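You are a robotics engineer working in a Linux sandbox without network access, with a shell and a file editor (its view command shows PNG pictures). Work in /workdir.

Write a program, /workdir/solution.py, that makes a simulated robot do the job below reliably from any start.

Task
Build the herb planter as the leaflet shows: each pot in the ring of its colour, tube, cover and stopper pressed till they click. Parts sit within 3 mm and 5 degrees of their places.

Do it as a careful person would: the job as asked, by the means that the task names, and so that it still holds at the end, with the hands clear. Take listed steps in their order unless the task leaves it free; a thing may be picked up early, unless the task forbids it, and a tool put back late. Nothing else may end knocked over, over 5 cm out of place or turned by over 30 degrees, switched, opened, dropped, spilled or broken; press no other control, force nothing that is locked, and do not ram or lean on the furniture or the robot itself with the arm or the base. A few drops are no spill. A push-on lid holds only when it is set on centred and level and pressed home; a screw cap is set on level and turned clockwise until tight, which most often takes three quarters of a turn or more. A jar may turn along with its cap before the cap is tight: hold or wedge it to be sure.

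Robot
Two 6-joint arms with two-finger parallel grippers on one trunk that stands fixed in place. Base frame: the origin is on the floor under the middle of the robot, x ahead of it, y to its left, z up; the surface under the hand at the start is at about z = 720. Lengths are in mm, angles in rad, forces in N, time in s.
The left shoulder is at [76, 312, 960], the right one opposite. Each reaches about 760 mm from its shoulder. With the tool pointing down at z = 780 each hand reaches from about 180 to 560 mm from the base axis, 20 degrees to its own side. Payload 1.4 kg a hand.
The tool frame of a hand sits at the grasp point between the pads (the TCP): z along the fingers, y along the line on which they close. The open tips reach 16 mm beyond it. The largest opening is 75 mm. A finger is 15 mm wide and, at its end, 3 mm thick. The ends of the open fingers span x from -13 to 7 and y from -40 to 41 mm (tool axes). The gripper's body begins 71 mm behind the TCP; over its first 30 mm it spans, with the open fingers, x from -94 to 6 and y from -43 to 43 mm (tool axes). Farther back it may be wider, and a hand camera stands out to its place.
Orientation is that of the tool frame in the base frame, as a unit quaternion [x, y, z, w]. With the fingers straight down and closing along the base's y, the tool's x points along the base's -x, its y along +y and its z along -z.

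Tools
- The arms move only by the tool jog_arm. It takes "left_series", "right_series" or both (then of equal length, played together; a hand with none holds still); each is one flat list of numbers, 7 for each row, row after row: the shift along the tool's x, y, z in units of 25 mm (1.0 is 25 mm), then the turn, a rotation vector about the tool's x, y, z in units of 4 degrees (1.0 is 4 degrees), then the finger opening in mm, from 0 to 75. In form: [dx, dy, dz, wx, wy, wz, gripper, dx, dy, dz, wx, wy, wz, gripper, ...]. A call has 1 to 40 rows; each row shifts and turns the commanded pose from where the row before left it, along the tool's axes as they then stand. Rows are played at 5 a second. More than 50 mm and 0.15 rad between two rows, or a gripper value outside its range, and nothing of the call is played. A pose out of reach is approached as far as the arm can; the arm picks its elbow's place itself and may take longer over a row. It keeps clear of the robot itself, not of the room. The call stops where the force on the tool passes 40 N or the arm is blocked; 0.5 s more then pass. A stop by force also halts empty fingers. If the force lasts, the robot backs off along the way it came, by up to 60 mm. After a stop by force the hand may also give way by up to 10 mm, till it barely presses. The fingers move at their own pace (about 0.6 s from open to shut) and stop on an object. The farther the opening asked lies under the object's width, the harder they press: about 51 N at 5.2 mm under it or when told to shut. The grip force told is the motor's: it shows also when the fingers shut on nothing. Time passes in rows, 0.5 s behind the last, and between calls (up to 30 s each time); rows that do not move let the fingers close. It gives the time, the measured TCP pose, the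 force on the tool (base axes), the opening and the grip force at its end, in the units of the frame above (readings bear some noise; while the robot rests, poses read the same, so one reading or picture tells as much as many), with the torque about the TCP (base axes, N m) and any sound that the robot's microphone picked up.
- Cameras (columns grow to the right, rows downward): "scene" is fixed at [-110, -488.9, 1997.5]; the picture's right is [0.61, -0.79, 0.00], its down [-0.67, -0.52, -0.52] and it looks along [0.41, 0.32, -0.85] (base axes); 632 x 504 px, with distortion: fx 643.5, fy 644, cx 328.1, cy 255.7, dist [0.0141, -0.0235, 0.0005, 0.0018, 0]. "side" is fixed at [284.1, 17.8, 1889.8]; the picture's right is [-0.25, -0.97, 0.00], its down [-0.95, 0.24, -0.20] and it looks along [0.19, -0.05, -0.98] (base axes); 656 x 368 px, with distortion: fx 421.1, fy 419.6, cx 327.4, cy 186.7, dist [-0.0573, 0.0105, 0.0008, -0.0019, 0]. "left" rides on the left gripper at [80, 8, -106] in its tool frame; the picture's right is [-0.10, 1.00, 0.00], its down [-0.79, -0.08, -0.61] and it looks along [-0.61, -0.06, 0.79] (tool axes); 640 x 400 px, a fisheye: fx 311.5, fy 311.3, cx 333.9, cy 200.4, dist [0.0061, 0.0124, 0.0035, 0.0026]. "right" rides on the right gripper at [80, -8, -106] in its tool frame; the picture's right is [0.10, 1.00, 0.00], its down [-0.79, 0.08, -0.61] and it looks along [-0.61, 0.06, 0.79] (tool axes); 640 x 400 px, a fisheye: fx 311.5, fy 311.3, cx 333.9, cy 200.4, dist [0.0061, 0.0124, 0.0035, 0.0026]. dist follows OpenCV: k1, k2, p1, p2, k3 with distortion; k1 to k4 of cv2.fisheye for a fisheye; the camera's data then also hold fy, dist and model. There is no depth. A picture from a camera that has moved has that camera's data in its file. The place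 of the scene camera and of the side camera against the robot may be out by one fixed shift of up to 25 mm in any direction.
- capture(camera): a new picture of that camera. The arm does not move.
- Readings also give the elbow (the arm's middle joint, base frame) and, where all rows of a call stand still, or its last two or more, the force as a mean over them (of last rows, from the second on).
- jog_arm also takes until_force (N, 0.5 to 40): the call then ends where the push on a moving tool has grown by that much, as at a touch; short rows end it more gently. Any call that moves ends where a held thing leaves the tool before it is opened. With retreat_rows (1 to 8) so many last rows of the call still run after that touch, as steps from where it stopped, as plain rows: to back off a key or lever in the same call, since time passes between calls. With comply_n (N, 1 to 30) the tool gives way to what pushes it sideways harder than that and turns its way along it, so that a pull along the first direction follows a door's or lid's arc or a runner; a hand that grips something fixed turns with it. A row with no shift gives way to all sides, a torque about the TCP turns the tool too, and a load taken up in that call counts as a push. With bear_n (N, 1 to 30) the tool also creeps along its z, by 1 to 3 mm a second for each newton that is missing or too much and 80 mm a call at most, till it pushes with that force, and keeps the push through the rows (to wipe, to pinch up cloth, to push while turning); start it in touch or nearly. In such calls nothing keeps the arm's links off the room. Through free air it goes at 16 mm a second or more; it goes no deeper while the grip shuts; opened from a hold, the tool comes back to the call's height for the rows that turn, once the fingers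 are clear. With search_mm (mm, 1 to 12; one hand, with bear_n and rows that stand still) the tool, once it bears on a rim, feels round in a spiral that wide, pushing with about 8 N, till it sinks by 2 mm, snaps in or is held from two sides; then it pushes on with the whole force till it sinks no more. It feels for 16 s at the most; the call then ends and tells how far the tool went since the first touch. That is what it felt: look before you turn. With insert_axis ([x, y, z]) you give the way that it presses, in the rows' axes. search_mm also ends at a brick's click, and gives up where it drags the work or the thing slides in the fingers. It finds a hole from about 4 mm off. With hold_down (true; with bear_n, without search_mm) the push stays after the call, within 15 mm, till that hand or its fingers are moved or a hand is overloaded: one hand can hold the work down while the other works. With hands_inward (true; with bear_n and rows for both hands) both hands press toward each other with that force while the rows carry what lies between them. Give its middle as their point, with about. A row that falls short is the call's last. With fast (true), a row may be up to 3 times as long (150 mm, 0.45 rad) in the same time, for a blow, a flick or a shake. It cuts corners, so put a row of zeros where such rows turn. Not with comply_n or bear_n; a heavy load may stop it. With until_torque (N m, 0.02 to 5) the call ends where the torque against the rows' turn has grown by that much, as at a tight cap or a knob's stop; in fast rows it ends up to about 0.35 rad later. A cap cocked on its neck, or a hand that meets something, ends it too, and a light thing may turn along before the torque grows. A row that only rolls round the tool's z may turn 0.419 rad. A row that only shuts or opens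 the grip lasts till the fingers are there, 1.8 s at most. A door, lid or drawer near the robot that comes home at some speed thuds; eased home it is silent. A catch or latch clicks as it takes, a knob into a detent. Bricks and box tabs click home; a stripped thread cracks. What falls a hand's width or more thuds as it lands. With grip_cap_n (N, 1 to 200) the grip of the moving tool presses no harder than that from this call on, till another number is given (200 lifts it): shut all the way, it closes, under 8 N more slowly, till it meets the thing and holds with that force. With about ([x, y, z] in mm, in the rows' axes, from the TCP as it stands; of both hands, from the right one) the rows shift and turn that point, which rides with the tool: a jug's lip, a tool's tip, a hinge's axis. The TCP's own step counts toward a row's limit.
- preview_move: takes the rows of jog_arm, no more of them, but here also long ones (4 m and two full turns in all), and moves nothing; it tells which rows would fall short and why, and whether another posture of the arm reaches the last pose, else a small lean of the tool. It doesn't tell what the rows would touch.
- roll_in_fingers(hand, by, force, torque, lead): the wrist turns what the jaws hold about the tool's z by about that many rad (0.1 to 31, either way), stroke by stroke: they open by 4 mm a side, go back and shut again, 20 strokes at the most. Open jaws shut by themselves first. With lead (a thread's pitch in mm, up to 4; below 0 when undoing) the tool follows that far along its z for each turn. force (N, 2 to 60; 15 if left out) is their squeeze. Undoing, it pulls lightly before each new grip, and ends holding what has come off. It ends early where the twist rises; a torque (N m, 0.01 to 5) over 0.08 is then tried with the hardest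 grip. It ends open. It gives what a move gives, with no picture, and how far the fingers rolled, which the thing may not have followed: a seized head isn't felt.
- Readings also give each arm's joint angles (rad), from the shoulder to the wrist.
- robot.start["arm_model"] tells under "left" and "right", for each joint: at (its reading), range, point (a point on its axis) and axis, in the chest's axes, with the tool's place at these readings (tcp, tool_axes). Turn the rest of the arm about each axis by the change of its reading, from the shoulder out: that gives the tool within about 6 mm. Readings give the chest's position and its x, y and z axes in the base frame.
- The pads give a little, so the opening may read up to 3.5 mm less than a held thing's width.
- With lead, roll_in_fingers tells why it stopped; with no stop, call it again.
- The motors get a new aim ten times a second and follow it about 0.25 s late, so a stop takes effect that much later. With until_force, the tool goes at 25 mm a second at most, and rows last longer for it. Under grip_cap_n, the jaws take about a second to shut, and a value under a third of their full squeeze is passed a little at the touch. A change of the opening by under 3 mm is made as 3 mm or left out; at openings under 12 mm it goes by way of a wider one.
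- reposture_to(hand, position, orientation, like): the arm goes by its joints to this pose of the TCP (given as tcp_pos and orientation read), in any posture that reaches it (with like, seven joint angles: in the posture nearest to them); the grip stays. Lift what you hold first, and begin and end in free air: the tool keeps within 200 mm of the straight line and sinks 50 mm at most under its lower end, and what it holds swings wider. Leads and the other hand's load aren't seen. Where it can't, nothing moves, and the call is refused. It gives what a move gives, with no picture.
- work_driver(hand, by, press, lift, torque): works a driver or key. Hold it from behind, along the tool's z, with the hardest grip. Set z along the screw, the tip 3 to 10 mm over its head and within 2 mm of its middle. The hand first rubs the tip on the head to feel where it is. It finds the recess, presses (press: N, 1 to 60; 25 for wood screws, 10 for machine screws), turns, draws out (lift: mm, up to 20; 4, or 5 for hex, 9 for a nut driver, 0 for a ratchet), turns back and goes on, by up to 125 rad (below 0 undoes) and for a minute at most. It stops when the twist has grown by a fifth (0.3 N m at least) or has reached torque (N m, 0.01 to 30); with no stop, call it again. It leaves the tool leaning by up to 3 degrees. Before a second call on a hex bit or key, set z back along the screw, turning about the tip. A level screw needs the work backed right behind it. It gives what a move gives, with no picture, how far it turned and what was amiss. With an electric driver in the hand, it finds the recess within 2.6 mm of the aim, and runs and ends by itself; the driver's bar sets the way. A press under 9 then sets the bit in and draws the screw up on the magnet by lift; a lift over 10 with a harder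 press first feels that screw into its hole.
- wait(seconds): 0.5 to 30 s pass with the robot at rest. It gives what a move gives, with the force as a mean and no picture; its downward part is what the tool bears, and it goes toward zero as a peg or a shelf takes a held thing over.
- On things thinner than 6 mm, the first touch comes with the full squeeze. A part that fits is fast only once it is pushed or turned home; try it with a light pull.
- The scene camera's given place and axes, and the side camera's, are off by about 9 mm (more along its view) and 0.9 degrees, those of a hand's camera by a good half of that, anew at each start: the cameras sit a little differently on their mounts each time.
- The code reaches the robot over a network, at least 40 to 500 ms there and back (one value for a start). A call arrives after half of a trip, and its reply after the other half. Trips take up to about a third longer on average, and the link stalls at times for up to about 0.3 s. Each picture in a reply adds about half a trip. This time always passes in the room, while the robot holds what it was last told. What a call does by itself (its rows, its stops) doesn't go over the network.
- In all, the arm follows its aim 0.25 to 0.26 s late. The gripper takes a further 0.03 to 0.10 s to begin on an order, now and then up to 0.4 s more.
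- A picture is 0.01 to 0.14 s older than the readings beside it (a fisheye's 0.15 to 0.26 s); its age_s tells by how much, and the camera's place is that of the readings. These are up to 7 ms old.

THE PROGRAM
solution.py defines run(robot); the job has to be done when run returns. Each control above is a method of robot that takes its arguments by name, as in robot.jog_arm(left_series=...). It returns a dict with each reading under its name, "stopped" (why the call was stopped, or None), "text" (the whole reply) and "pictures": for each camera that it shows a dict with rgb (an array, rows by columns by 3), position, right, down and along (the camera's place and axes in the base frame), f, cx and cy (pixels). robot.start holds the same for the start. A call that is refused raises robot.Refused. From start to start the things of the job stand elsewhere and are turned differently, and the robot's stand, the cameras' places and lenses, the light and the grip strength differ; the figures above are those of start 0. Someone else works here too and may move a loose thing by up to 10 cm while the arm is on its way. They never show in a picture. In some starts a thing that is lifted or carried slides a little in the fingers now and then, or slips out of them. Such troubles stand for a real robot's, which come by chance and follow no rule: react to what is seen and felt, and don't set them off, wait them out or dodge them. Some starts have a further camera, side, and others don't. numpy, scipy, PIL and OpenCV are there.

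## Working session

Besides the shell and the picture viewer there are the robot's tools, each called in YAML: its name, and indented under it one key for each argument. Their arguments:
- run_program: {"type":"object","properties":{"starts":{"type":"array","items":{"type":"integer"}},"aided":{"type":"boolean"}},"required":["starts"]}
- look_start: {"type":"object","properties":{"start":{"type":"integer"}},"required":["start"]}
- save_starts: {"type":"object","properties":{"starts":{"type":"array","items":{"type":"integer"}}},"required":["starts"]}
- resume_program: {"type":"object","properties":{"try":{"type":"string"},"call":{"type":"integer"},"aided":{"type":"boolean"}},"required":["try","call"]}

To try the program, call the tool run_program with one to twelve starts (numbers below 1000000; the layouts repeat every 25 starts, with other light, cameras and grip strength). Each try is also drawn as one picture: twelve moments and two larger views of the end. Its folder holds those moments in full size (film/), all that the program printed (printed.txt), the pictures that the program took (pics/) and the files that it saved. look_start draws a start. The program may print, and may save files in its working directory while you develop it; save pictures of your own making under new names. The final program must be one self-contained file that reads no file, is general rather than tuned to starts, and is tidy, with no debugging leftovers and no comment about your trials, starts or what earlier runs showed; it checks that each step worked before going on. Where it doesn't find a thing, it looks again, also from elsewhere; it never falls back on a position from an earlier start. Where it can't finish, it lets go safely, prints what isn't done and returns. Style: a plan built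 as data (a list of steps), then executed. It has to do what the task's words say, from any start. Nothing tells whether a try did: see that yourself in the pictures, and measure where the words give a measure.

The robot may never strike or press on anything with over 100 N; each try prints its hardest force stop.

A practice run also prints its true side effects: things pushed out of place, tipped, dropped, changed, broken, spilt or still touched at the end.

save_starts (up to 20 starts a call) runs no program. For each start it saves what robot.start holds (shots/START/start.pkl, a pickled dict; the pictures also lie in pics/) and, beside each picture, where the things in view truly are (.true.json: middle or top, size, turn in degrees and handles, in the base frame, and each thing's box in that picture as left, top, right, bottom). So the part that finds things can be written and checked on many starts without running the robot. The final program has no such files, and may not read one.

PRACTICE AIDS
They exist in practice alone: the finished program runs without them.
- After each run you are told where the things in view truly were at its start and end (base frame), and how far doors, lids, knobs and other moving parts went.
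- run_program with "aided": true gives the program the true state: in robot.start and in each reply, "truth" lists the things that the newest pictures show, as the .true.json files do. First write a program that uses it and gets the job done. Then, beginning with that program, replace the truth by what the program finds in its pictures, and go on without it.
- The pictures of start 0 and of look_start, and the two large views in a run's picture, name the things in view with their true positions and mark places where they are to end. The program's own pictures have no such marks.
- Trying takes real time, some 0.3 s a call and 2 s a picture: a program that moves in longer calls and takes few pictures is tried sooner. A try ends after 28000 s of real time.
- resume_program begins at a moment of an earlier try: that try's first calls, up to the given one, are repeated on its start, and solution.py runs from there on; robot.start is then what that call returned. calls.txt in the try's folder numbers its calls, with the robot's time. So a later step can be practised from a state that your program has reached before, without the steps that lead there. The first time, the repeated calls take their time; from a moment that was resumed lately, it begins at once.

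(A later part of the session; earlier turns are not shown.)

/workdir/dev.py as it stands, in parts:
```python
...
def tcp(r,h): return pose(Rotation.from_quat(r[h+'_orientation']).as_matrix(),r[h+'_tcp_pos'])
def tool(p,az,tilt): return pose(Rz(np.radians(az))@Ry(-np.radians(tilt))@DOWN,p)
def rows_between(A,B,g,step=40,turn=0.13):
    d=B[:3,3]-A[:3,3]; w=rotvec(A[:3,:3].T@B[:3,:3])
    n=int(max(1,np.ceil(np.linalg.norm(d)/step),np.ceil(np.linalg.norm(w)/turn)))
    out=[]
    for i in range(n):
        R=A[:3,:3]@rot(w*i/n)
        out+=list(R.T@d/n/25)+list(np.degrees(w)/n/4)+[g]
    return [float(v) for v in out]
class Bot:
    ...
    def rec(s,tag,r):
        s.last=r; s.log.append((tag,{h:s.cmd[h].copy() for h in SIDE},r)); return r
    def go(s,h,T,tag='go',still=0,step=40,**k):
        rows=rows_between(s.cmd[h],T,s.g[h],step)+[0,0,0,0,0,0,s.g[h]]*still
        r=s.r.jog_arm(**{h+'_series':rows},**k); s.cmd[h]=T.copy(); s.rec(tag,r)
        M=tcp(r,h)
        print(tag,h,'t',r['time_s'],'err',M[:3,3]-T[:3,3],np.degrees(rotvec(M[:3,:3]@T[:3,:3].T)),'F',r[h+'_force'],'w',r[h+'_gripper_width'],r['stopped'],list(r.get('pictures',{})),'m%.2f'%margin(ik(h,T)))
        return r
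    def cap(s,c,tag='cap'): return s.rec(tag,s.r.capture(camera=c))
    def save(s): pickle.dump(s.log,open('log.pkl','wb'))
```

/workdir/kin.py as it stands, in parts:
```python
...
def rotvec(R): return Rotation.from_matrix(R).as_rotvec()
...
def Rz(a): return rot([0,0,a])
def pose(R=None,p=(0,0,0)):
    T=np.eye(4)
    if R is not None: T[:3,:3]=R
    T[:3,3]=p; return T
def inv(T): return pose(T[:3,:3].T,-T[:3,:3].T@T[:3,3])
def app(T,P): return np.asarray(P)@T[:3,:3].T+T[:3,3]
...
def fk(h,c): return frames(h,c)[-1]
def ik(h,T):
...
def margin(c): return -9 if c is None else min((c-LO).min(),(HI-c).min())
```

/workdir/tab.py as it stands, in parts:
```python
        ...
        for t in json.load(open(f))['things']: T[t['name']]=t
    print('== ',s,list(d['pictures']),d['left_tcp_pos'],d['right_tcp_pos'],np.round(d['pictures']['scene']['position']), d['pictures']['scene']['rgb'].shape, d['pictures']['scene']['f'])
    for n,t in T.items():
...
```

```bash
cd /workdir; cat > solution.py <<'E'
import sys; sys.path.insert(0,'/workdir')
from dev import *
def view(b,h,P,az,tilt,d,tag):
    R=tool([0,0,0],az,tilt)[:3,:3]
    T=pose(R,np.array(P)-R@np.array([-0.5,0,0.866])*d)
    if margin(ik(h,T))<0.02 or T[2,3]<790: print('skip',tag,T[:3,3]); return
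    up=b.cmd[h].copy(); up[2,3]=max(up[2,3],880)
    if margin(ik(h,up))>0: b.go(h,up,'up')
    up=T.copy(); up[2,3]=max(up[2,3],880)
    if margin(ik(h,up))>0: b.go(h,up,'up')
    b.go(h,T,tag,still=3); b.cap(h,tag)
def run(robot):
    b=Bot(robot)
    try:
        h='right'
        for az,tilt,d in [(0,0,150),(0,-15,100),(60,0,130),(-60,0,130),(100,0,110),(-100,0,110),(0,25,130),(90,-25,110)]:
            view(b,h,[371,-239,740],az,tilt,d,'deck')
        for az,tilt,d in [(0,0,65),(70,0,65),(-40,0,65)]: view(b,h,[371,-140,740],az,tilt,d,'holes')
        for az,tilt,d in [(70,0,55),(-100,-10,55),(0,0,55)]: view(b,h,[467,-208,745],az,tilt,d,'tube')
        for az,tilt,d in [(-10,0,55),(80,0,55),(-100,0,55)]: view(b,h,[493,-340,747],az,tilt,d,'cover')
        for az,tilt,d in [(0,20,75),(60,10,85)]: view(b,h,[532,-242,779],az,tilt,d,'float')
        for az,tilt,d in [(30,25,120),(30,35,60),(70,20,100)]: view(b,h,[565,50,770],az,tilt,d,'planter')
        b.go(h,tool([400,-200,950],0,10))
        h='left'
        for P,tag in [([319,229,785],'oregano'),([444,236,785],'purple'),([564,235,785],'basil')]:
            for az,tilt,d in [(0,15,85),(-50,25,90)]: view(b,h,P,az,tilt,d,tag)
        for az,tilt,d in [(0,15,60),(0,30,110)]: view(b,h,[566,305,741],az,tilt,d,'stopper')
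        b.go(h,tool([400,300,950],0,10))
        b.go(h,tool([400,130,950],-90,40),still=3); b.go('right',tool([400,-100,950],0,10),still=3); b.cap('left','hand');b.cap('side','hand');b.cap('scene','hand')
    finally: b.save()
E
```

```text
(no output)
```

run_program:
  starts: [1]
  aided: true

```text
start 1: the program ran to its end; ended at 147 s after 119 calls; force stops 0; side effects: none; picture: runs/005_start1/film.png
truly, at the start (base frame, mm): teal planter middle [565.0, 50.0, 755.0], turned -90.0 degrees; planter deck middle [371.0, -239.0, 751.0], turned -88.0 degrees; basil pot middle [564.0, 235.0, 778.0], turned 58.0 degrees; purple basil pot middle [444.0, 236.0, 777.0], turned -131.0 degrees; oregano pot middle [319.0, 229.0, 776.0], turned 70.0 degrees; level float middle [532.0, -242.0, 779.0], turned -88.0 degrees; gauge tube middle [467.0, -208.0, 745.0], turned 160.0 degrees; gauge cover middle [493.0, -340.0, 747.0], turned -100.0 degrees; filler stopper middle [566.0, 305.0, 741.0], turned -83.0 degrees; herb pot board middle [457.0, 341.0, 725.0], turned -92.0 degrees; planter parts board middle [451.0, -236.0, 734.0], turned -88.0 degrees
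truly, at the end (base frame, mm): teal planter middle [565.0, 50.0, 755.0], turned -90.0 degrees; planter deck middle [371.0, -239.0, 751.0], turned -88.0 degrees; basil pot middle [564.0, 235.0, 778.0], turned 58.0 degrees; purple basil pot middle [444.0, 236.0, 777.0], turned -131.0 degrees; oregano pot middle [319.0, 229.0, 776.0], turned 70.0 degrees; level float middle [532.0, -242.0, 779.0], turned -88.0 degrees; gauge tube middle [467.0, -208.0, 745.0], turned 160.0 degrees; gauge cover middle [493.0, -340.0, 747.0], turned -100.0 degrees; filler stopper middle [566.0, 305.0, 741.0], turned -83.0 degrees; herb pot board middle [457.0, 341.0, 725.0], turned -92.0 degrees; planter parts board middle [451.0, -236.0, 734.0], turned -88.0 degrees
-67.8  30.9  60.9] [13.84 -0.32 68.58] F [-1.4, -0.5, -1.2] w 75.0 None [] m0.44
up left t 107.5 err [-0.1  0.1  0. ] [0. 0. 0.] F [0.2, -0.1, -0.1] w 75.0 None [] m0.05
up left t 109.0 err [-13.    3.7  -0.1] [ 0.98  4.79 -1.26] F [1.6, -0.5, -0.3] w 75.0 None [] m0.63
oregano left t 110.4 err [ 1.9 -1.1  3.5] [-0.38 -0.06 -0.63] F [0.3, 0.8, 1.4] w 75.0 None [] m0.53
up left t 111.5 err [ 3.1 -1.4 -7.4] [-0.62 -0.63 -0.54] F [-0.4, 0.9, -1.4] w 75.0 None [] m0.63
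up left t 113.5 err [4.79 1.73 2.  ] [ 0.53 -0.39  3.47] F [1.5, -0.4, 0.9] w 75.0 None [] m0.56
oregano left t 115.2 err [1.19 0.43 3.78] [ 0.29 -0.48  0.3 ] F [-0.3, -1.1, 0.8] w 75.0 None [] m0.43
up left t 116.4 err [ 3.59  0.63 -5.2 ] [ 0.22 -1.21  0.26] F [0.3, -0.2, -0.5] w 75.0 None [] m0.56
up left t 118.5 err [ 0.8 -0.1  0.8] [-0.81 -1.45 -2.65] F [-2.1, 1.8, -0.2] w 75.0 None [] m0.84
purple left t 119.9 err [0.7 0.  7.2] [-0.52 -0.4  -0.42] F [0.6, 1.1, 1.3] w 75.0 None [] m0.98
up left t 121.0 err [ -2.4   0.6 -12.8] [-0.31  0.64 -0.27] F [-0.2, 1.0, -2.0] w 75.0 None [] m0.84
up left t 123.0 err [ 1.99  1.33 -2.5 ] [0.56 0.34 3.14] F [0.6, -0.4, -0.9] w 75.0 None [] m0.88
purple left t 124.6 err [ 1.39 -0.27  5.38] [ 0.23 -0.55  0.46] F [1.0, -0.8, 1.5] w 75.0 None [] m0.92
up left t 125.9 err [ 0.89 -0.27 -8.3 ] [ 0.22 -0.3   0.42] F [-0.8, -0.8, -1.3] w 75.0 None [] m0.88
up left t 127.9 err [4.7 0.2 4.1] [-0.89 -2.27 -2.89] F [-3.3, 0.9, -0.6] w 75.0 None [] m0.65
basil left t 129.4 err [1.8 1.  8.9] [-0.52 -0.76 -0.42] F [1.4, 0.1, 0.8] w 75.0 None [] m0.76
up left t 130.4 err [  0.9   1.2 -13.1] [-0.3   0.07 -0.39] F [-0.2, 0.3, -1.5] w 75.0 None [] m0.65
up left t 132.4 err [-0.01  1.43 -8.2 ] [0.58 0.97 3.19] F [0.4, -0.6, -1.0] w 75.0 None [] m0.71
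basil left t 134.1 err [ 2.99  0.43 11.18] [ 0.43 -0.91  0.5 ] F [0.5, 0.2, 1.8] w 75.0 None [] m0.86
skip stopper [523.57 305.   783.42]
up left t 135.3 err [ -1.41   0.13 -17.3 ] [0.39 0.91 0.44] F [0.6, -0.7, -1.0] w 75.0 None [] m0.71
up left t 137.4 err [-2.14  1.2  -7.6 ] [-0.07  1.98 -2.39] F [3.3, 1.6, 0.0] w 75.0 None [] m1.13
stopper left t 139.2 err [1.86 1.3  7.1 ] [-0.46 -0.38 -0.48] F [-0.5, 1.3, 1.2] w 75.0 None [] m0.99
go left t 141.1 err [10.7  2.5 -9.4] [-0.45 -1.93 -0.15] F [-0.2, 0.1, -0.9] w 75.0 None [] m0.46
go left t 144.9 err [-2.2  4.4 -0.8] [ 0.41 -0.23  1.03] F [-2.7, 0.7, -0.9] w 75.0 None [] m0.58
go right t 146.8 err [-161.6  -41.1   82.4] [13.68  2.83 69.41] F [2.1, 1.0, 1.8] w 75.0 None [] m0.35
```

```bash
cd /workdir; ls runs/005_start1 runs/005_start1/pics | head -30 | tr '\n' ' '; grep -n "right" runs/005_start1/printed.txt | cut -c1-130 | head -70 | tail -52; python3 -c "
import pickle
L=pickle.load(open('runs/005_start1/log.pkl','rb'))
for i,(t,c,r) in enumerate(L):
    x=[l for l in r['text'].split('\n') if not l.startswith(('left_','right_','chest','time','right joints','left joints','taken'))]
    if x: print(i,t,x)
"
```

```text
runs/005_start1: calls.txt film film.png log.pkl pics printed.txt solution.py  runs/005_start1/pics: 000_left.json 000_left.png 000_right.json 000_right.png 000_scene.json 000_scene.png 000_side.json 000_side.png 004_right.json 004_right.png 009_right.json 009_right.png 014_right.json 014_right.png 019_right.json 019_right.png 024_right.json 024_right.png 029_right.json 029_right.png 14:up right t 25.8 err [-3.45  1.46 -3.3 ] [-0.45  1.42 -2.71] F [2.1, -0.5, -0.3] w 75.0 None [] m0.47
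15:deck right t 27.4 err [0.45 1.56 6.54] [-0.1  -0.66 -0.34] F [-0.3, -0.1, 1.1] w 75.0 None [] m0.47
16:up right t 28.6 err [ 1.35  1.36 -8.2 ] [-0.15 -0.18 -0.34] F [-0.9, 0.4, -0.7] w 75.0 None [] m0.47
17:up right t 30.3 err [  1.95 -88.76  -3.  ] [  -0.81    0.07 -131.8 ] F [3.4, 0.0, -0.9] w 75.0 None [] m0.09
18:deck right t 31.9 err [  1.75 -87.86   5.34] [   0.48   -0.35 -131.03] F [0.8, 0.5, 1.1] w 75.0 None [] m0.09
19:up right t 33.2 err [  1.95 -87.86  -6.3 ] [   0.68   -0.37 -130.93] F [0.4, -0.2, -0.4] w 75.0 None [] m0.09
20:up right t 34.0 err [112.19 -34.    -6.3 ] [-27.26  14.19 126.96] F [-0.8, -1.7, -1.5] w 75.0 None [] m0.50
21:deck right t 34.9 err [114.59 -34.1   59.14] [-27.82  13.77 126.8 ] F [-0.9, 0.4, 0.2] w 75.0 None [] m0.31
22:up right t 36.1 err [107.39  -9.4   43.8 ] [-29.22  12.36 127.8 ] F [0.3, -0.9, -0.7] w 75.0 None [] m0.50
23:up right t 37.1 err [-13.7    6.99  42.3 ] [20.57 10.56 46.1 ] F [2.7, 1.7, 0.3] w 75.0 None [] m0.45
24:deck right t 38.6 err [-19.2   14.39  49.02] [19.97  9.92 47.86] F [1.8, -0.1, 0.7] w 75.0 None [] m0.55
25:up right t 39.6 err [-10.9   10.39  36.  ] [20.02  9.41 47.08] F [1.2, 0.8, -0.9] w 75.0 None [] m0.45
26:up right t 42.9 err [-68.5 -60.3  80.4] [18.21  9.28 50.22] F [2.5, 0.8, 0.6] w 75.0 None [] m0.54
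27:holes right t 44.7 err [-96.3  -41.9   94.41] [18.86  9.02 47.93] F [0.4, -0.9, 1.0] w 75.0 None [] m0.84
28:up right t 46.2 err [-71.7 -55.8  76.3] [19.44  8.89 46.81] F [0.0, 0.1, -1.4] w 75.0 None [] m0.54
29:up right t 48.8 err [-58.28 -29.66  71.9 ] [19.03  9.72 44.98] F [2.2, 2.2, 1.1] w 75.0 None [] m0.54
30:holes right t 50.6 err [-82.18 -14.36  82.81] [18.89  9.03 47.85] F [0.4, 0.1, 1.4] w 75.0 None [] m0.84
31:up right t 52.1 err [-57.88 -28.16  64.7 ] [19.4   8.66 46.91] F [0.1, 0.0, -1.4] w 75.0 None [] m0.54
32:up right t 55.7 err [-88.4  -58.39  91.4 ] [20.1   8.54 50.62] F [1.1, 0.9, 0.4] w 75.0 None [] m0.55
33:holes right t 57.6 err [-113.7   -43.09  102.31] [19.28  8.9  47.74] F [1.8, 0.2, 1.5] w 75.0 None [] m0.85
34:up right t 59.0 err [-87.4  -55.69  84.6 ] [19.74  8.46 46.81] F [0.4, 0.4, 0.0] w 75.0 None [] m0.55
35:up right t 62.7 err [-53.99  66.04  52.8 ] [19.22  8.84 44.99] F [-3.4, -1.0, -1.1] w 75.0 None [] m0.41
36:tube right t 64.5 err [-71.79  84.14  64.17] [19.03  8.4  47.92] F [1.2, -0.3, 1.4] w 75.0 None [] m0.69
37:up right t 66.0 err [-44.79  69.34  49.7 ] [19.24  6.82 47.01] F [-2.3, -1.0, -0.5] w 75.0 None [] m0.41
38:up right t 67.5 err [-67.27  24.37  53.1 ] [ -20.35   36.83 -159.2 ] F [-4.6, -1.1, -1.0] w 75.0 None [] m0.21
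39:tube right t 69.3 err [-89.97  55.27  68.42] [ -20.68   35.54 -159.95] F [0.1, 1.1, 1.2] w 75.0 None [] m0.21
40:up right t 70.8 err [-62.17  30.37  52.5 ] [ -18.03   37.26 -160.81] F [-3.1, -1.3, 0.6] w 75.0 None [] m0.21
41:up right t 72.6 err [-28.9  52.7  44.5] [ 27.24  -9.76 131.08] F [3.3, 0.7, 2.1] w 75.0 None [] m0.39
42:tube right t 74.5 err [-46.7   77.7   60.07] [ 25.72 -11.9  133.45] F [1.2, 0.4, 1.2] w 75.0 None [] m0.67
43:up right t 75.9 err [-22.2  57.5  40.1] [ 25.46 -12.73 132.44] F [-0.2, 0.1, -0.8] w 75.0 None [] m0.39
44:up right t 76.9 err [-19.82 225.32  56.4 ] [ 23.96 -15.6  140.64] F [-3.9, -1.1, -2.4] w 75.0 None [] m0.33
45:cover right t 78.8 err [-42.52 248.12  65.37] [ 25.06 -13.97 139.43] F [1.2, 0.8, 1.0] w 75.0 None [] m0.61
46:up right t 80.2 err [-16.52 230.92  59.9 ] [ 22.65 -16.59 138.95] F [-2.5, -1.1, -0.8] w 75.0 None [] m0.33
47:up right t 81.3 err [-43.92 262.88  58.3 ] [22.81  4.51 58.44] F [2.0, 1.2, 1.1] w 75.0 None [] m0.38
48:cover right t 83.1 err [-67.22 285.88  58.57] [22.59  5.56 59.68] F [3.0, 1.0, 1.3] w 75.0 None [] m0.61
49:up right t 84.6 err [-40.32 266.68  48.6 ] [22.63  3.41 58.87] F [0.4, -0.4, -0.3] w 75.0 None [] m0.38
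50:up right t 85.8 err [-59.98 210.32  61.8 ] [  -8.01   26.73 -134.22] F [-4.3, -1.9, -0.7] w 75.0 None [] m0.38
51:cover right t 87.6 err [-80.28 235.02  66.47] [  -9.03   26.42 -135.41] F [2.0, 1.3, -0.5] w 75.0 None [] m0.44
52:up right t 89.1 err [-54.98 216.22  59.4 ] [  -6.17   26.96 -136.07] F [-2.5, -1.3, -0.6] w 75.0 None [] m0.38
53:up right t 90.0 err [-37.05 139.4   60.6 ] [  2.98   0.38 125.37] F [-3.8, -1.2, -0.4] w 75.0 None [] m0.85
54:float right t 91.7 err [-39.45 140.2   62.59] [  3.35   0.7  125.95] F [1.0, 1.4, 0.1] w 75.0 None [] m1.04
55:up right t 92.9 err [-31.75 142.3   55.9 ] [  2.19  -1.02 125.98] F [-2.4, -1.0, -1.5] w 75.0 None [] m0.85
56:up right t 93.8 err [-68.48 188.82  56.4 ] [13.06  2.13 68.04] F [-3.3, -2.2, -2.0] w 75.0 None [] m0.43
57:float right t 95.2 err [-71.08 193.22  59.09] [13.11  2.21 68.97] F [2.0, 1.0, 0.8] w 75.0 None [] m0.55
58:up right t 96.3 err [-60.48 195.22  58.1 ] [12.61 -0.35 69.1 ] F [-2.3, -1.2, 0.6] w 75.0 None [] m0.43
59:up right t 98.5 err [-319.77  -28.05  108.6 ] [12.86  3.17 72.07] F [-0.6, 0.6, 0.9] w 75.0 None [] m0.77
60:planter right t 100.1 err [-324.47  -18.25  115.67] [13.77  2.1  69.36] F [0.6, -0.7, 0.9] w 75.0 None [] m0.90
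61:up right t 101.4 err [-316.97  -19.35  103.5 ] [13.62  2.07 68.6 ] F [-0.3, 1.4, -0.2] w 75.0 None [] m0.77
62:up right t 102.4 err [-359.41  -10.81  114.5 ] [10.52  3.24 68.95] F [0.9, 1.0, 1.3] w 75.0 None [] m0.98
63:planter right t 104.3 err [-375.01    9.69  126.14] [13.55  2.07 69.6 ] F [0.8, 0.6, 1.9] w 75.0 None [] m1.15
65:go right t 106.7 err [-67.8  30.9  60.9] [13.84 -0.32 68.58] F [-1.4, -0.5, -1.2] w 75.0 None [] m0.44
90:go right t 146.8 err [-161.6  -41.1   82.4] [13.68  2.83 69.41] F [2.1, 1.0, 1.8] w 75.0 None [] m0.35
22 up ['right hand out of reach, approached as far as the arm can: row 5 (row 5: joint 6 at its end (1 is at the shoulder); short by 3.0 mm and 0.122 rad)']
26 up ['right hand out of reach, approached as far as the arm can: row 1 (row 1: joint 6 at its end (1 is at the shoulder); short by 8.0 mm and 0.122 rad)']
27 deck ['right hand out of reach, approached as far as the arm can: row 1 (row 1: joint 6 at its end (1 is at the shoulder); short by 23.0 mm and 0.0 rad)']
30 up ['right hand out of reach, approached as far as the arm can: row 2 (row 2: joint 6 at its end (1 is at the shoulder); short by 4.0 mm and 0.087 rad)']
50 up ['right hand out of reach, approached as far as the arm can: row 4 (row 4: joint 4 at its end (1 is at the shoulder); short by 3.0 mm and 0.122 rad)']
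54 up ['right hand out of reach, approached as far as the arm can: row 6 (row 6: joint 6 at its end (1 is at the shoulder); short by 1.0 mm and 0.052 rad)']
58 up ['right hand out of reach, approached as far as the arm can: row 2 (row 2: joint 4 at its end (1 is at the shoulder); short by 12.0 mm and 0.017 rad)']
62 up ['right hand out of reach, approached as far as the arm can: row 2 (row 2: joint 4, 6 at its end (1 is at the shoulder); short by 1.0 mm and 0.087 rad)']
66 up ['right hand out of reach, approached as far as the arm can: row 3 (row 3: joint 4 at its end (1 is at the shoulder); short by 2.0 mm and 0.07 rad)']
70 up ['right hand out of reach, approached as far as the arm can: row 1 (row 1: joint 4 at its end (1 is at the shoulder); short by 3.0 mm and 0.07 rad)']
74 up ['right hand out of reach, approached as far as the arm can: row 1 (row 1: joint 4 at its end (1 is at the shoulder); short by 4.0 mm and 0.052 rad)']
```

```bash
cd /workdir; cat >> dev.py <<'E'
def rows_of(Ts,g):
    out=[]
    for A,B in zip(Ts[:-1],Ts[1:]):
        D=inv(A)@B
        out+=list(D[:3,3]/25)+list(np.degrees(rotvec(D[:3,:3]))/4)+[g]
    return [float(v) for v in out]
def jpath(h,A,B,step=40,turn=0.13):
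    a,b=ik(h,A),ik(h,B)
    for n in range(1,80):
        Ts=[fk(h,a+(b-a)*i/n) for i in range(n+1)]
        if all(np.linalg.norm(p[:3,3]-q[:3,3])<step and np.linalg.norm(rotvec(p[:3,:3].T@q[:3,:3]))<turn for p,q in zip(Ts[:-1],Ts[1:])): return Ts
def _go(s,h,T,tag='go',still=0,step=40,lin=False,quiet=False,**k):
    rows=(rows_between(s.cmd[h],T,s.g[h],step) if lin else rows_of(jpath(h,s.cmd[h],T,step),s.g[h]))+[0,0,0,0,0,0,s.g[h]]*still
    for i in range(0,len(rows),280):
        r=s.r.jog_arm(**{h+'_series':rows[i:i+280]},**k)
    s.cmd[h]=T.copy(); s.rec(tag,r)
    M=tcp(r,h)
    x=[l for l in r['text'].split('\n') if not l.startswith(('left_','right_','chest','time','right joints','left joints','taken'))]
    if x or not quiet: print(tag,h,'t',r['time_s'],'err',M[:3,3]-T[:3,3],np.degrees(rotvec(M[:3,:3]@T[:3,:3].T)),'F',r[h+'_force'],'w',r[h+'_gripper_width'],r['stopped'],x)
    return r
Bot.go=_go
E
sed -i "s/,'up')/,'up',quiet=True)/; s/tag,still=3)/tag,still=3,quiet=True)/" solution.py
cat > sheet.py <<'E'
import sys,pickle,cv2,numpy as np
def pics(run): 
    L=pickle.load(open(f'{run}/log.pkl','rb')); out=[]; last=None
    for i,(t,c,r) in enumerate(L):
        if 'time_s' in r: last=r
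        if t!='start':
            for cam,p in r.get('pictures',{}).items(): out.append(dict(i=i,tag=t,cam=cam,p=p,read=last,cmd=c,truth=r.get('truth')))
    return out
def sheet(ims,cols,fn):
    h=max(i.shape[0] for i in ims); w=max(i.shape[1] for i in ims)
    S=np.zeros((h*((len(ims)+cols-1)//cols),w*cols,3),np.uint8)
    for k,i in enumerate(ims): S[h*(k//cols):h*(k//cols)+i.shape[0],w*(k%cols):w*(k%cols)+i.shape[1]]=i
    cv2.imwrite(fn,S[:,:,::-1])
def lab(im,t):
    im=np.ascontiguousarray(im).copy(); cv2.putText(im,str(t),(4,14),0,0.5,(0,0,0),3); cv2.putText(im,str(t),(4,14),0,0.5,(255,255,0),1); return im
E
```

```text
(no output)
```

run_program:
  starts: [1]
  aided: true

```text
start 1: the program ran to its end; ended at 176 s after 119 calls; force stops 0; side effects: none; picture: runs/006_start1/film.png
truly, at the start (base frame, mm): teal planter middle [565.0, 50.0, 755.0], turned -90.0 degrees; planter deck middle [371.0, -239.0, 751.0], turned -88.0 degrees; basil pot middle [564.0, 235.0, 778.0], turned 58.0 degrees; purple basil pot middle [444.0, 236.0, 777.0], turned -131.0 degrees; oregano pot middle [319.0, 229.0, 776.0], turned 70.0 degrees; level float middle [532.0, -242.0, 779.0], turned -88.0 degrees; gauge tube middle [467.0, -208.0, 745.0], turned 160.0 degrees; gauge cover middle [493.0, -340.0, 747.0], turned -100.0 degrees; filler stopper middle [566.0, 305.0, 741.0], turned -83.0 degrees; herb pot board middle [457.0, 341.0, 725.0], turned -92.0 degrees; planter parts board middle [451.0, -236.0, 734.0], turned -88.0 degrees
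truly, at the end (base frame, mm): teal planter middle [565.0, 50.0, 755.0], turned -90.0 degrees; planter deck middle [371.0, -239.0, 751.0], turned -88.0 degrees; basil pot middle [564.0, 235.0, 778.0], turned 58.0 degrees; purple basil pot middle [444.0, 236.0, 777.0], turned -131.0 degrees; oregano pot middle [319.0, 229.0, 776.0], turned 70.0 degrees; level float middle [532.0, -242.0, 779.0], turned -88.0 degrees; gauge tube middle [467.0, -208.0, 745.0], turned 160.0 degrees; gauge cover middle [493.0, -340.0, 747.0], turned -100.0 degrees; filler stopper middle [566.0, 305.0, 741.0], turned -83.0 degrees; planter parts board middle [451.0, -236.0, 734.0], turned -88.0 degrees; herb pot board middle [457.0, 341.0, 725.0], turned -92.0 degrees; planter leaflet middle [797.0, -157.0, 853.0], turned -93.0 degrees
skip planter [538.8  -21.98 834.28]
go right t 134.5 err [12.2  4.7 -2.5] [ 0.48 -1.93  1.08] F [2.9, 0.8, 1.3] w 75.0 None []
skip stopper [523.57 305.   783.42]
go left t 170.0 err [10.1  2.1 -9.1] [-0.3  -1.48 -0.49] F [-0.4, 0.6, -0.5] w 75.0 None []
go left t 173.9 err [ 1.   4.2 -5. ] [0.93 1.46 0.93] F [3.6, -0.5, 0.7] w 75.0 None []
go right t 175.7 err [-2.8  0.4  3.8] [ 0.63 -0.55  0.63] F [-3.9, -2.5, -1.6] w 75.0 None []
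```

```bash
cd /workdir; python3 -c "
from sheet import *
P=pics('runs/006_start1')
ims=[lab(x['p']['rgb'],f'{k} '+x['tag']) for k,x in enumerate(P)]
print(len(ims))
sheet(ims[:9],3,'v/a.jpg');sheet(ims[9:21],3,'v/b.jpg');sheet(ims[21:],3,'v/c.jpg')
"
```

```text
31
```

View /workdir/v/a.jpg

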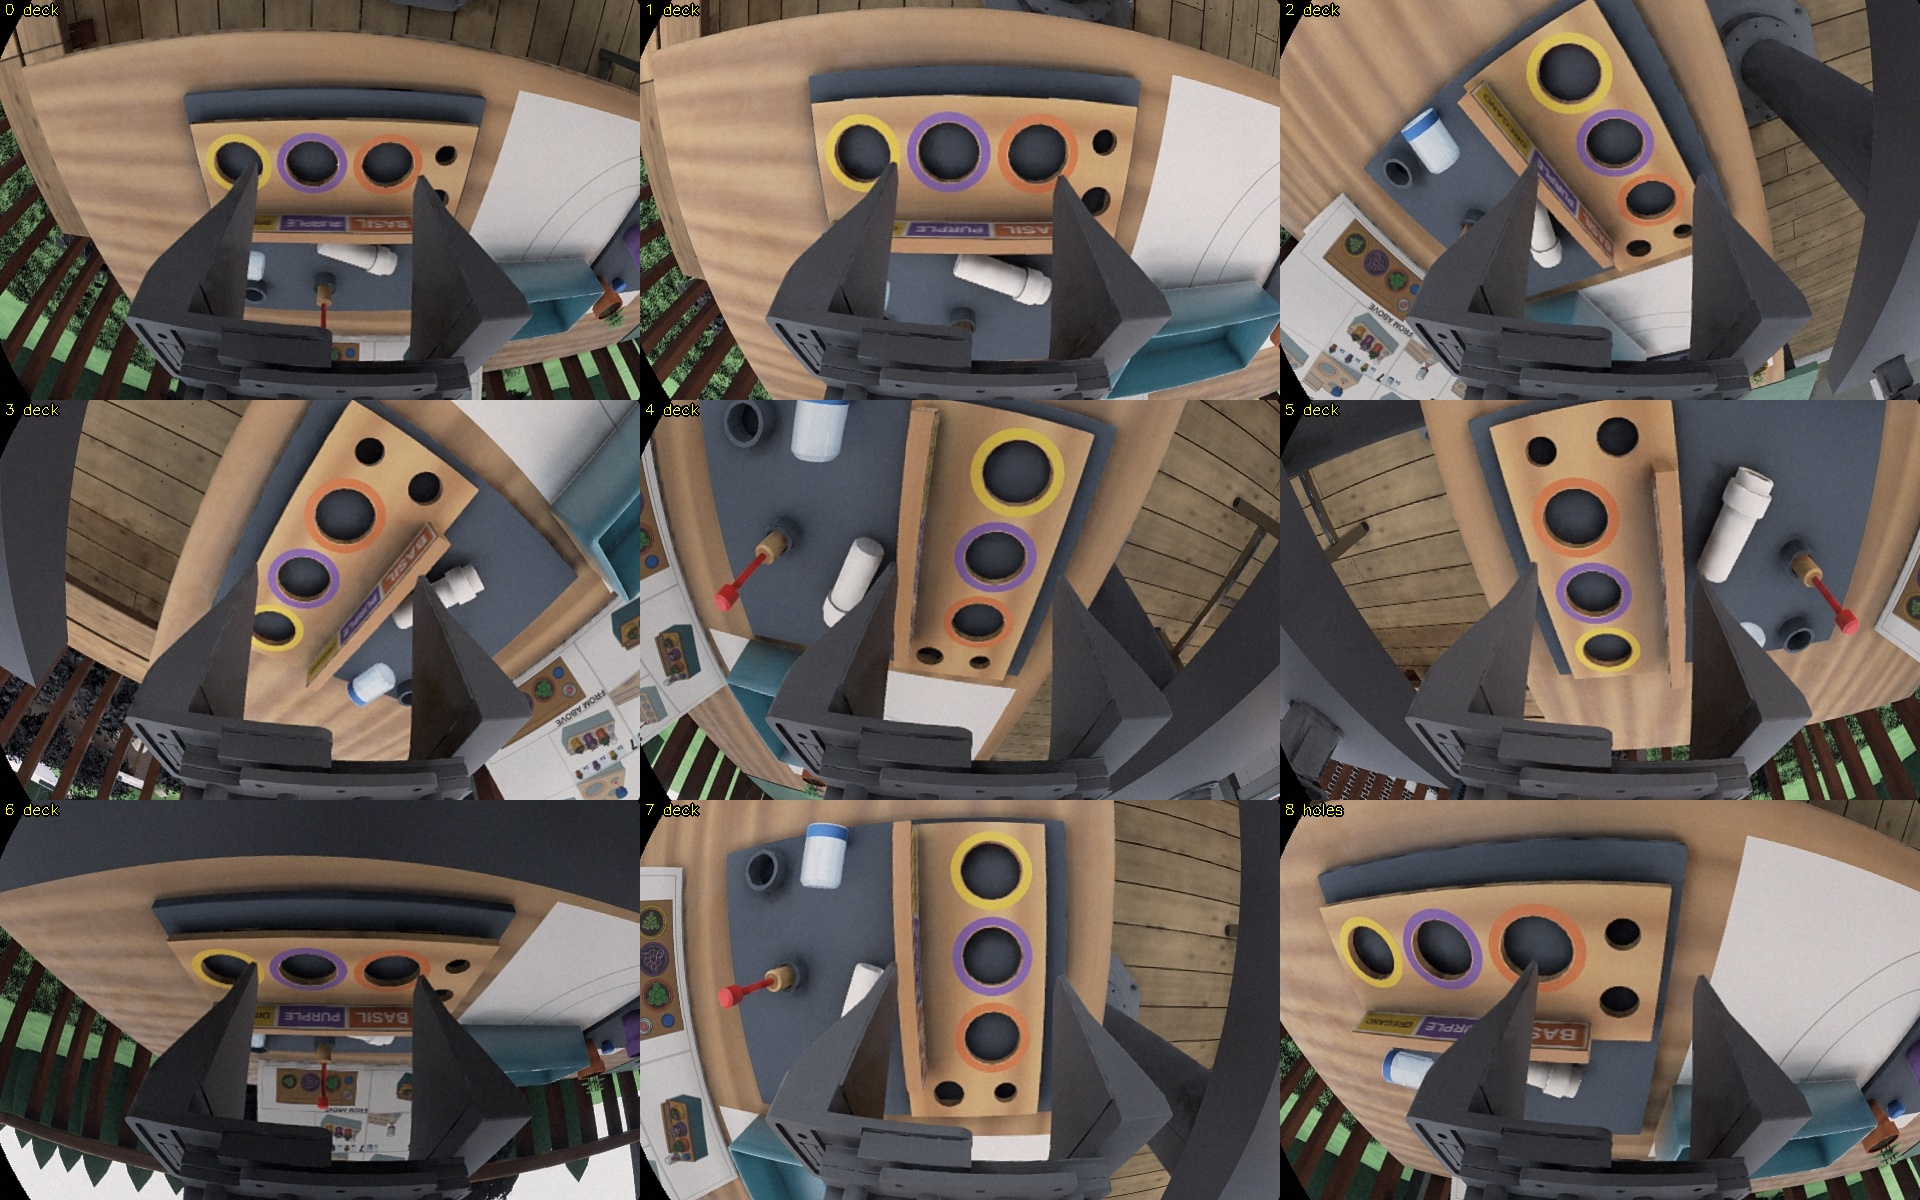

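View /workdir/v/b.jpg

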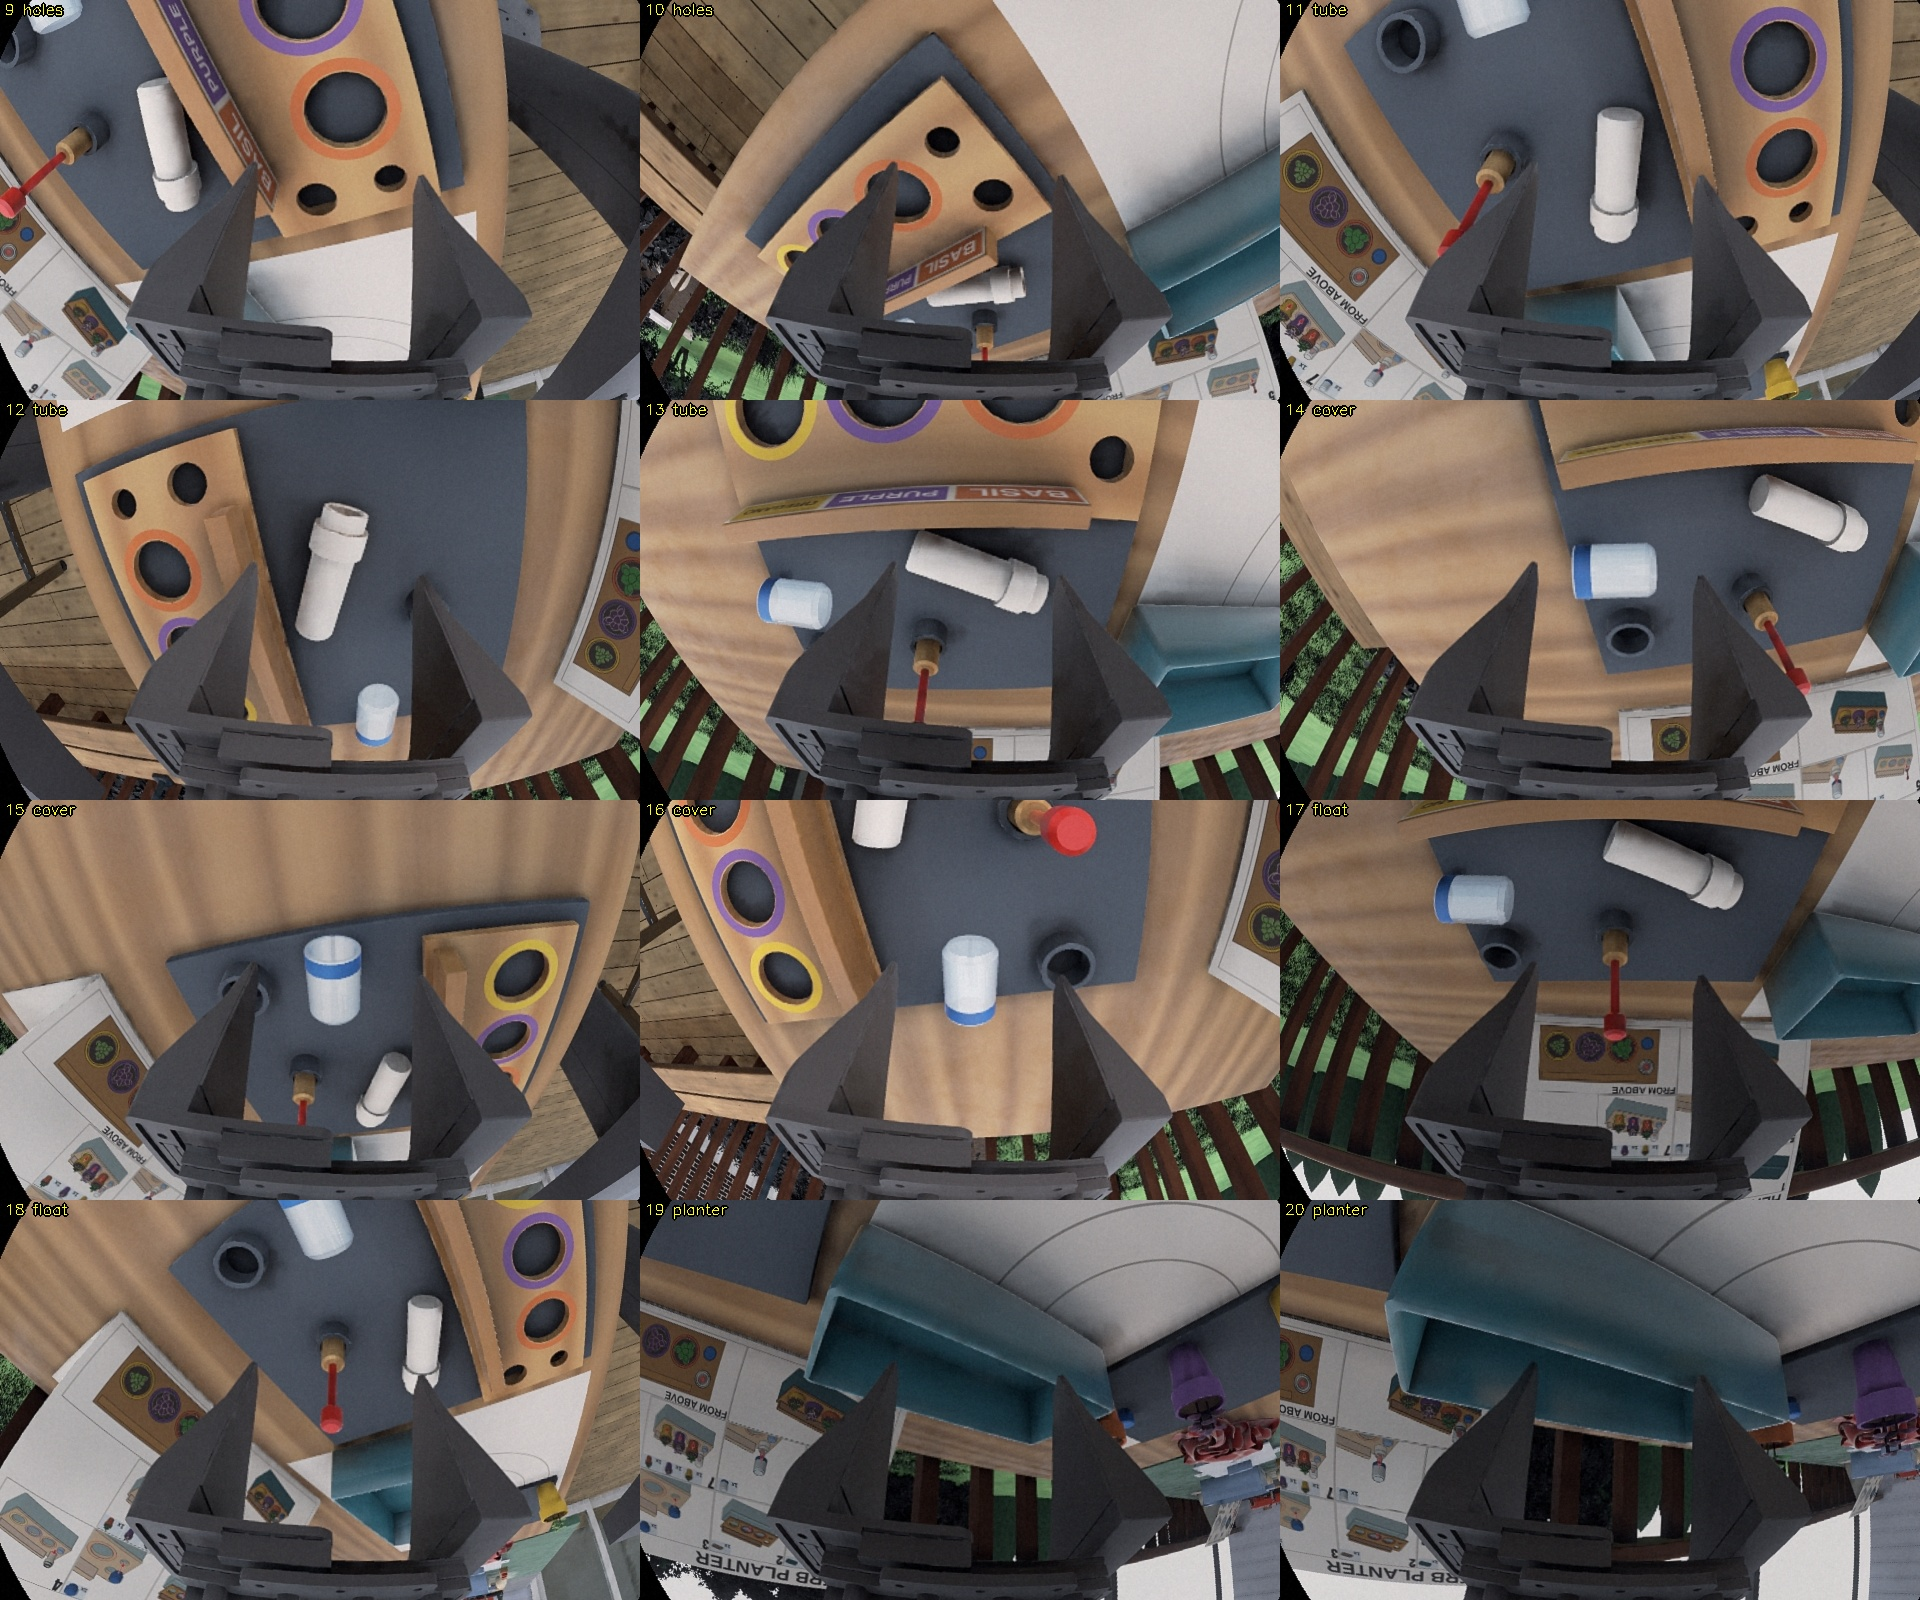

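View /workdir/v/c.jpg

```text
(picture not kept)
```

```bash
cd /workdir; cat > vis.py <<'E'
from kin import *
class Lens:
    def __init__(s,p):
        s.f=np.array([p['f'],p.get('fy',p['f'])]); s.c=np.array([p['cx'],p['cy']]); s.k=np.array(p.get('dist',[0]*5),float); s.fish=p.get('model')=='fisheye'
    def proj(s,P):
        P=np.asarray(P,float); k=s.k
        if s.fish:
            r=np.hypot(P[...,0],P[...,1])+1e-9; t=np.arctan2(r,P[...,2]); t2=t*t
            return P[...,:2]*(t*(1+t2*(k[0]+t2*(k[1]+t2*(k[2]+t2*k[3]))))/r)[...,None]*s.f+s.c
        x,y=P[...,0]/P[...,2],P[...,1]/P[...,2]; r2=x*x+y*y; g=1+r2*(k[0]+r2*(k[1]+r2*k[4]))
        return np.stack([x*g+2*k[2]*x*y+k[3]*(r2+2*x*x),y*g+k[2]*(r2+2*y*y)+2*k[3]*x*y],-1)*s.f+s.c
    def ray(s,uv):
        m=(np.asarray(uv,float)-s.c)/s.f; k=s.k
        d=np.hypot(m[...,0],m[...,1])+1e-9; t=d.copy()
        for _ in range(8):
            t2=t*t; t=d/(1+t2*(k[0]+t2*(k[1]+t2*(k[2]+t2*k[3]))))
        return np.concatenate([m*(np.sin(t)/d)[...,None],np.cos(t)[...,None]],-1)
def campose(p):
    U,_,V=np.linalg.svd(np.stack([p['right'],p['down'],p['along']],1)); return pose(U@V,p['position'])
def onplane(p,T,uv,z):
    d=Lens(p).ray(uv)@T[:3,:3].T; return T[:3,3]+d*((z-T[2,3])/d[...,2])[...,None]
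def rectify(p,T,z,x0,x1,y0,y1,k=3):
    X,Y=np.meshgrid(np.arange(x0,x1,1/k),np.arange(y1,y0,-1/k))
    uv=Lens(p).proj(app(inv(T),np.stack([X,Y,0*X+z],-1))).astype(np.float32)
    return cv2.remap(p['rgb'],uv[...,0],uv[...,1],cv2.INTER_CUBIC)
def grid(im,x0,y1,k,step=10):
    im=im.copy()
    for i in range(0,im.shape[1],step*k):
        im[::4,i]=(0,255,0) if (x0+i//k)%50==0 else (255,255,255)
        if (x0+i//k)%50==0: cv2.putText(im,str(x0+i//k),(i+2,12),0,0.4,(255,0,0),1)
    for j in range(0,im.shape[0],step*k):
        im[j,::4]=(0,255,0) if (y1-j//k)%50==0 else (255,255,255)
        if (y1-j//k)%50==0: cv2.putText(im,str(y1-j//k),(2,j-2),0,0.4,(255,0,0),1)
    return im
E
python3 -c "
from sheet import *
from vis import *
P=pics('runs/006_start1')
D=pose(Rz(np.radians(-88)),[371,-239,742])
ims=[grid(rectify(P[i]['p'],inv(D)@campose(P[i]['p']),0,-150,150,-80,80),-150,80,3) for i in (1,7,4,5)]
sheet(ims,2,'v/a.jpg')
"
```

```text
(no output)
```

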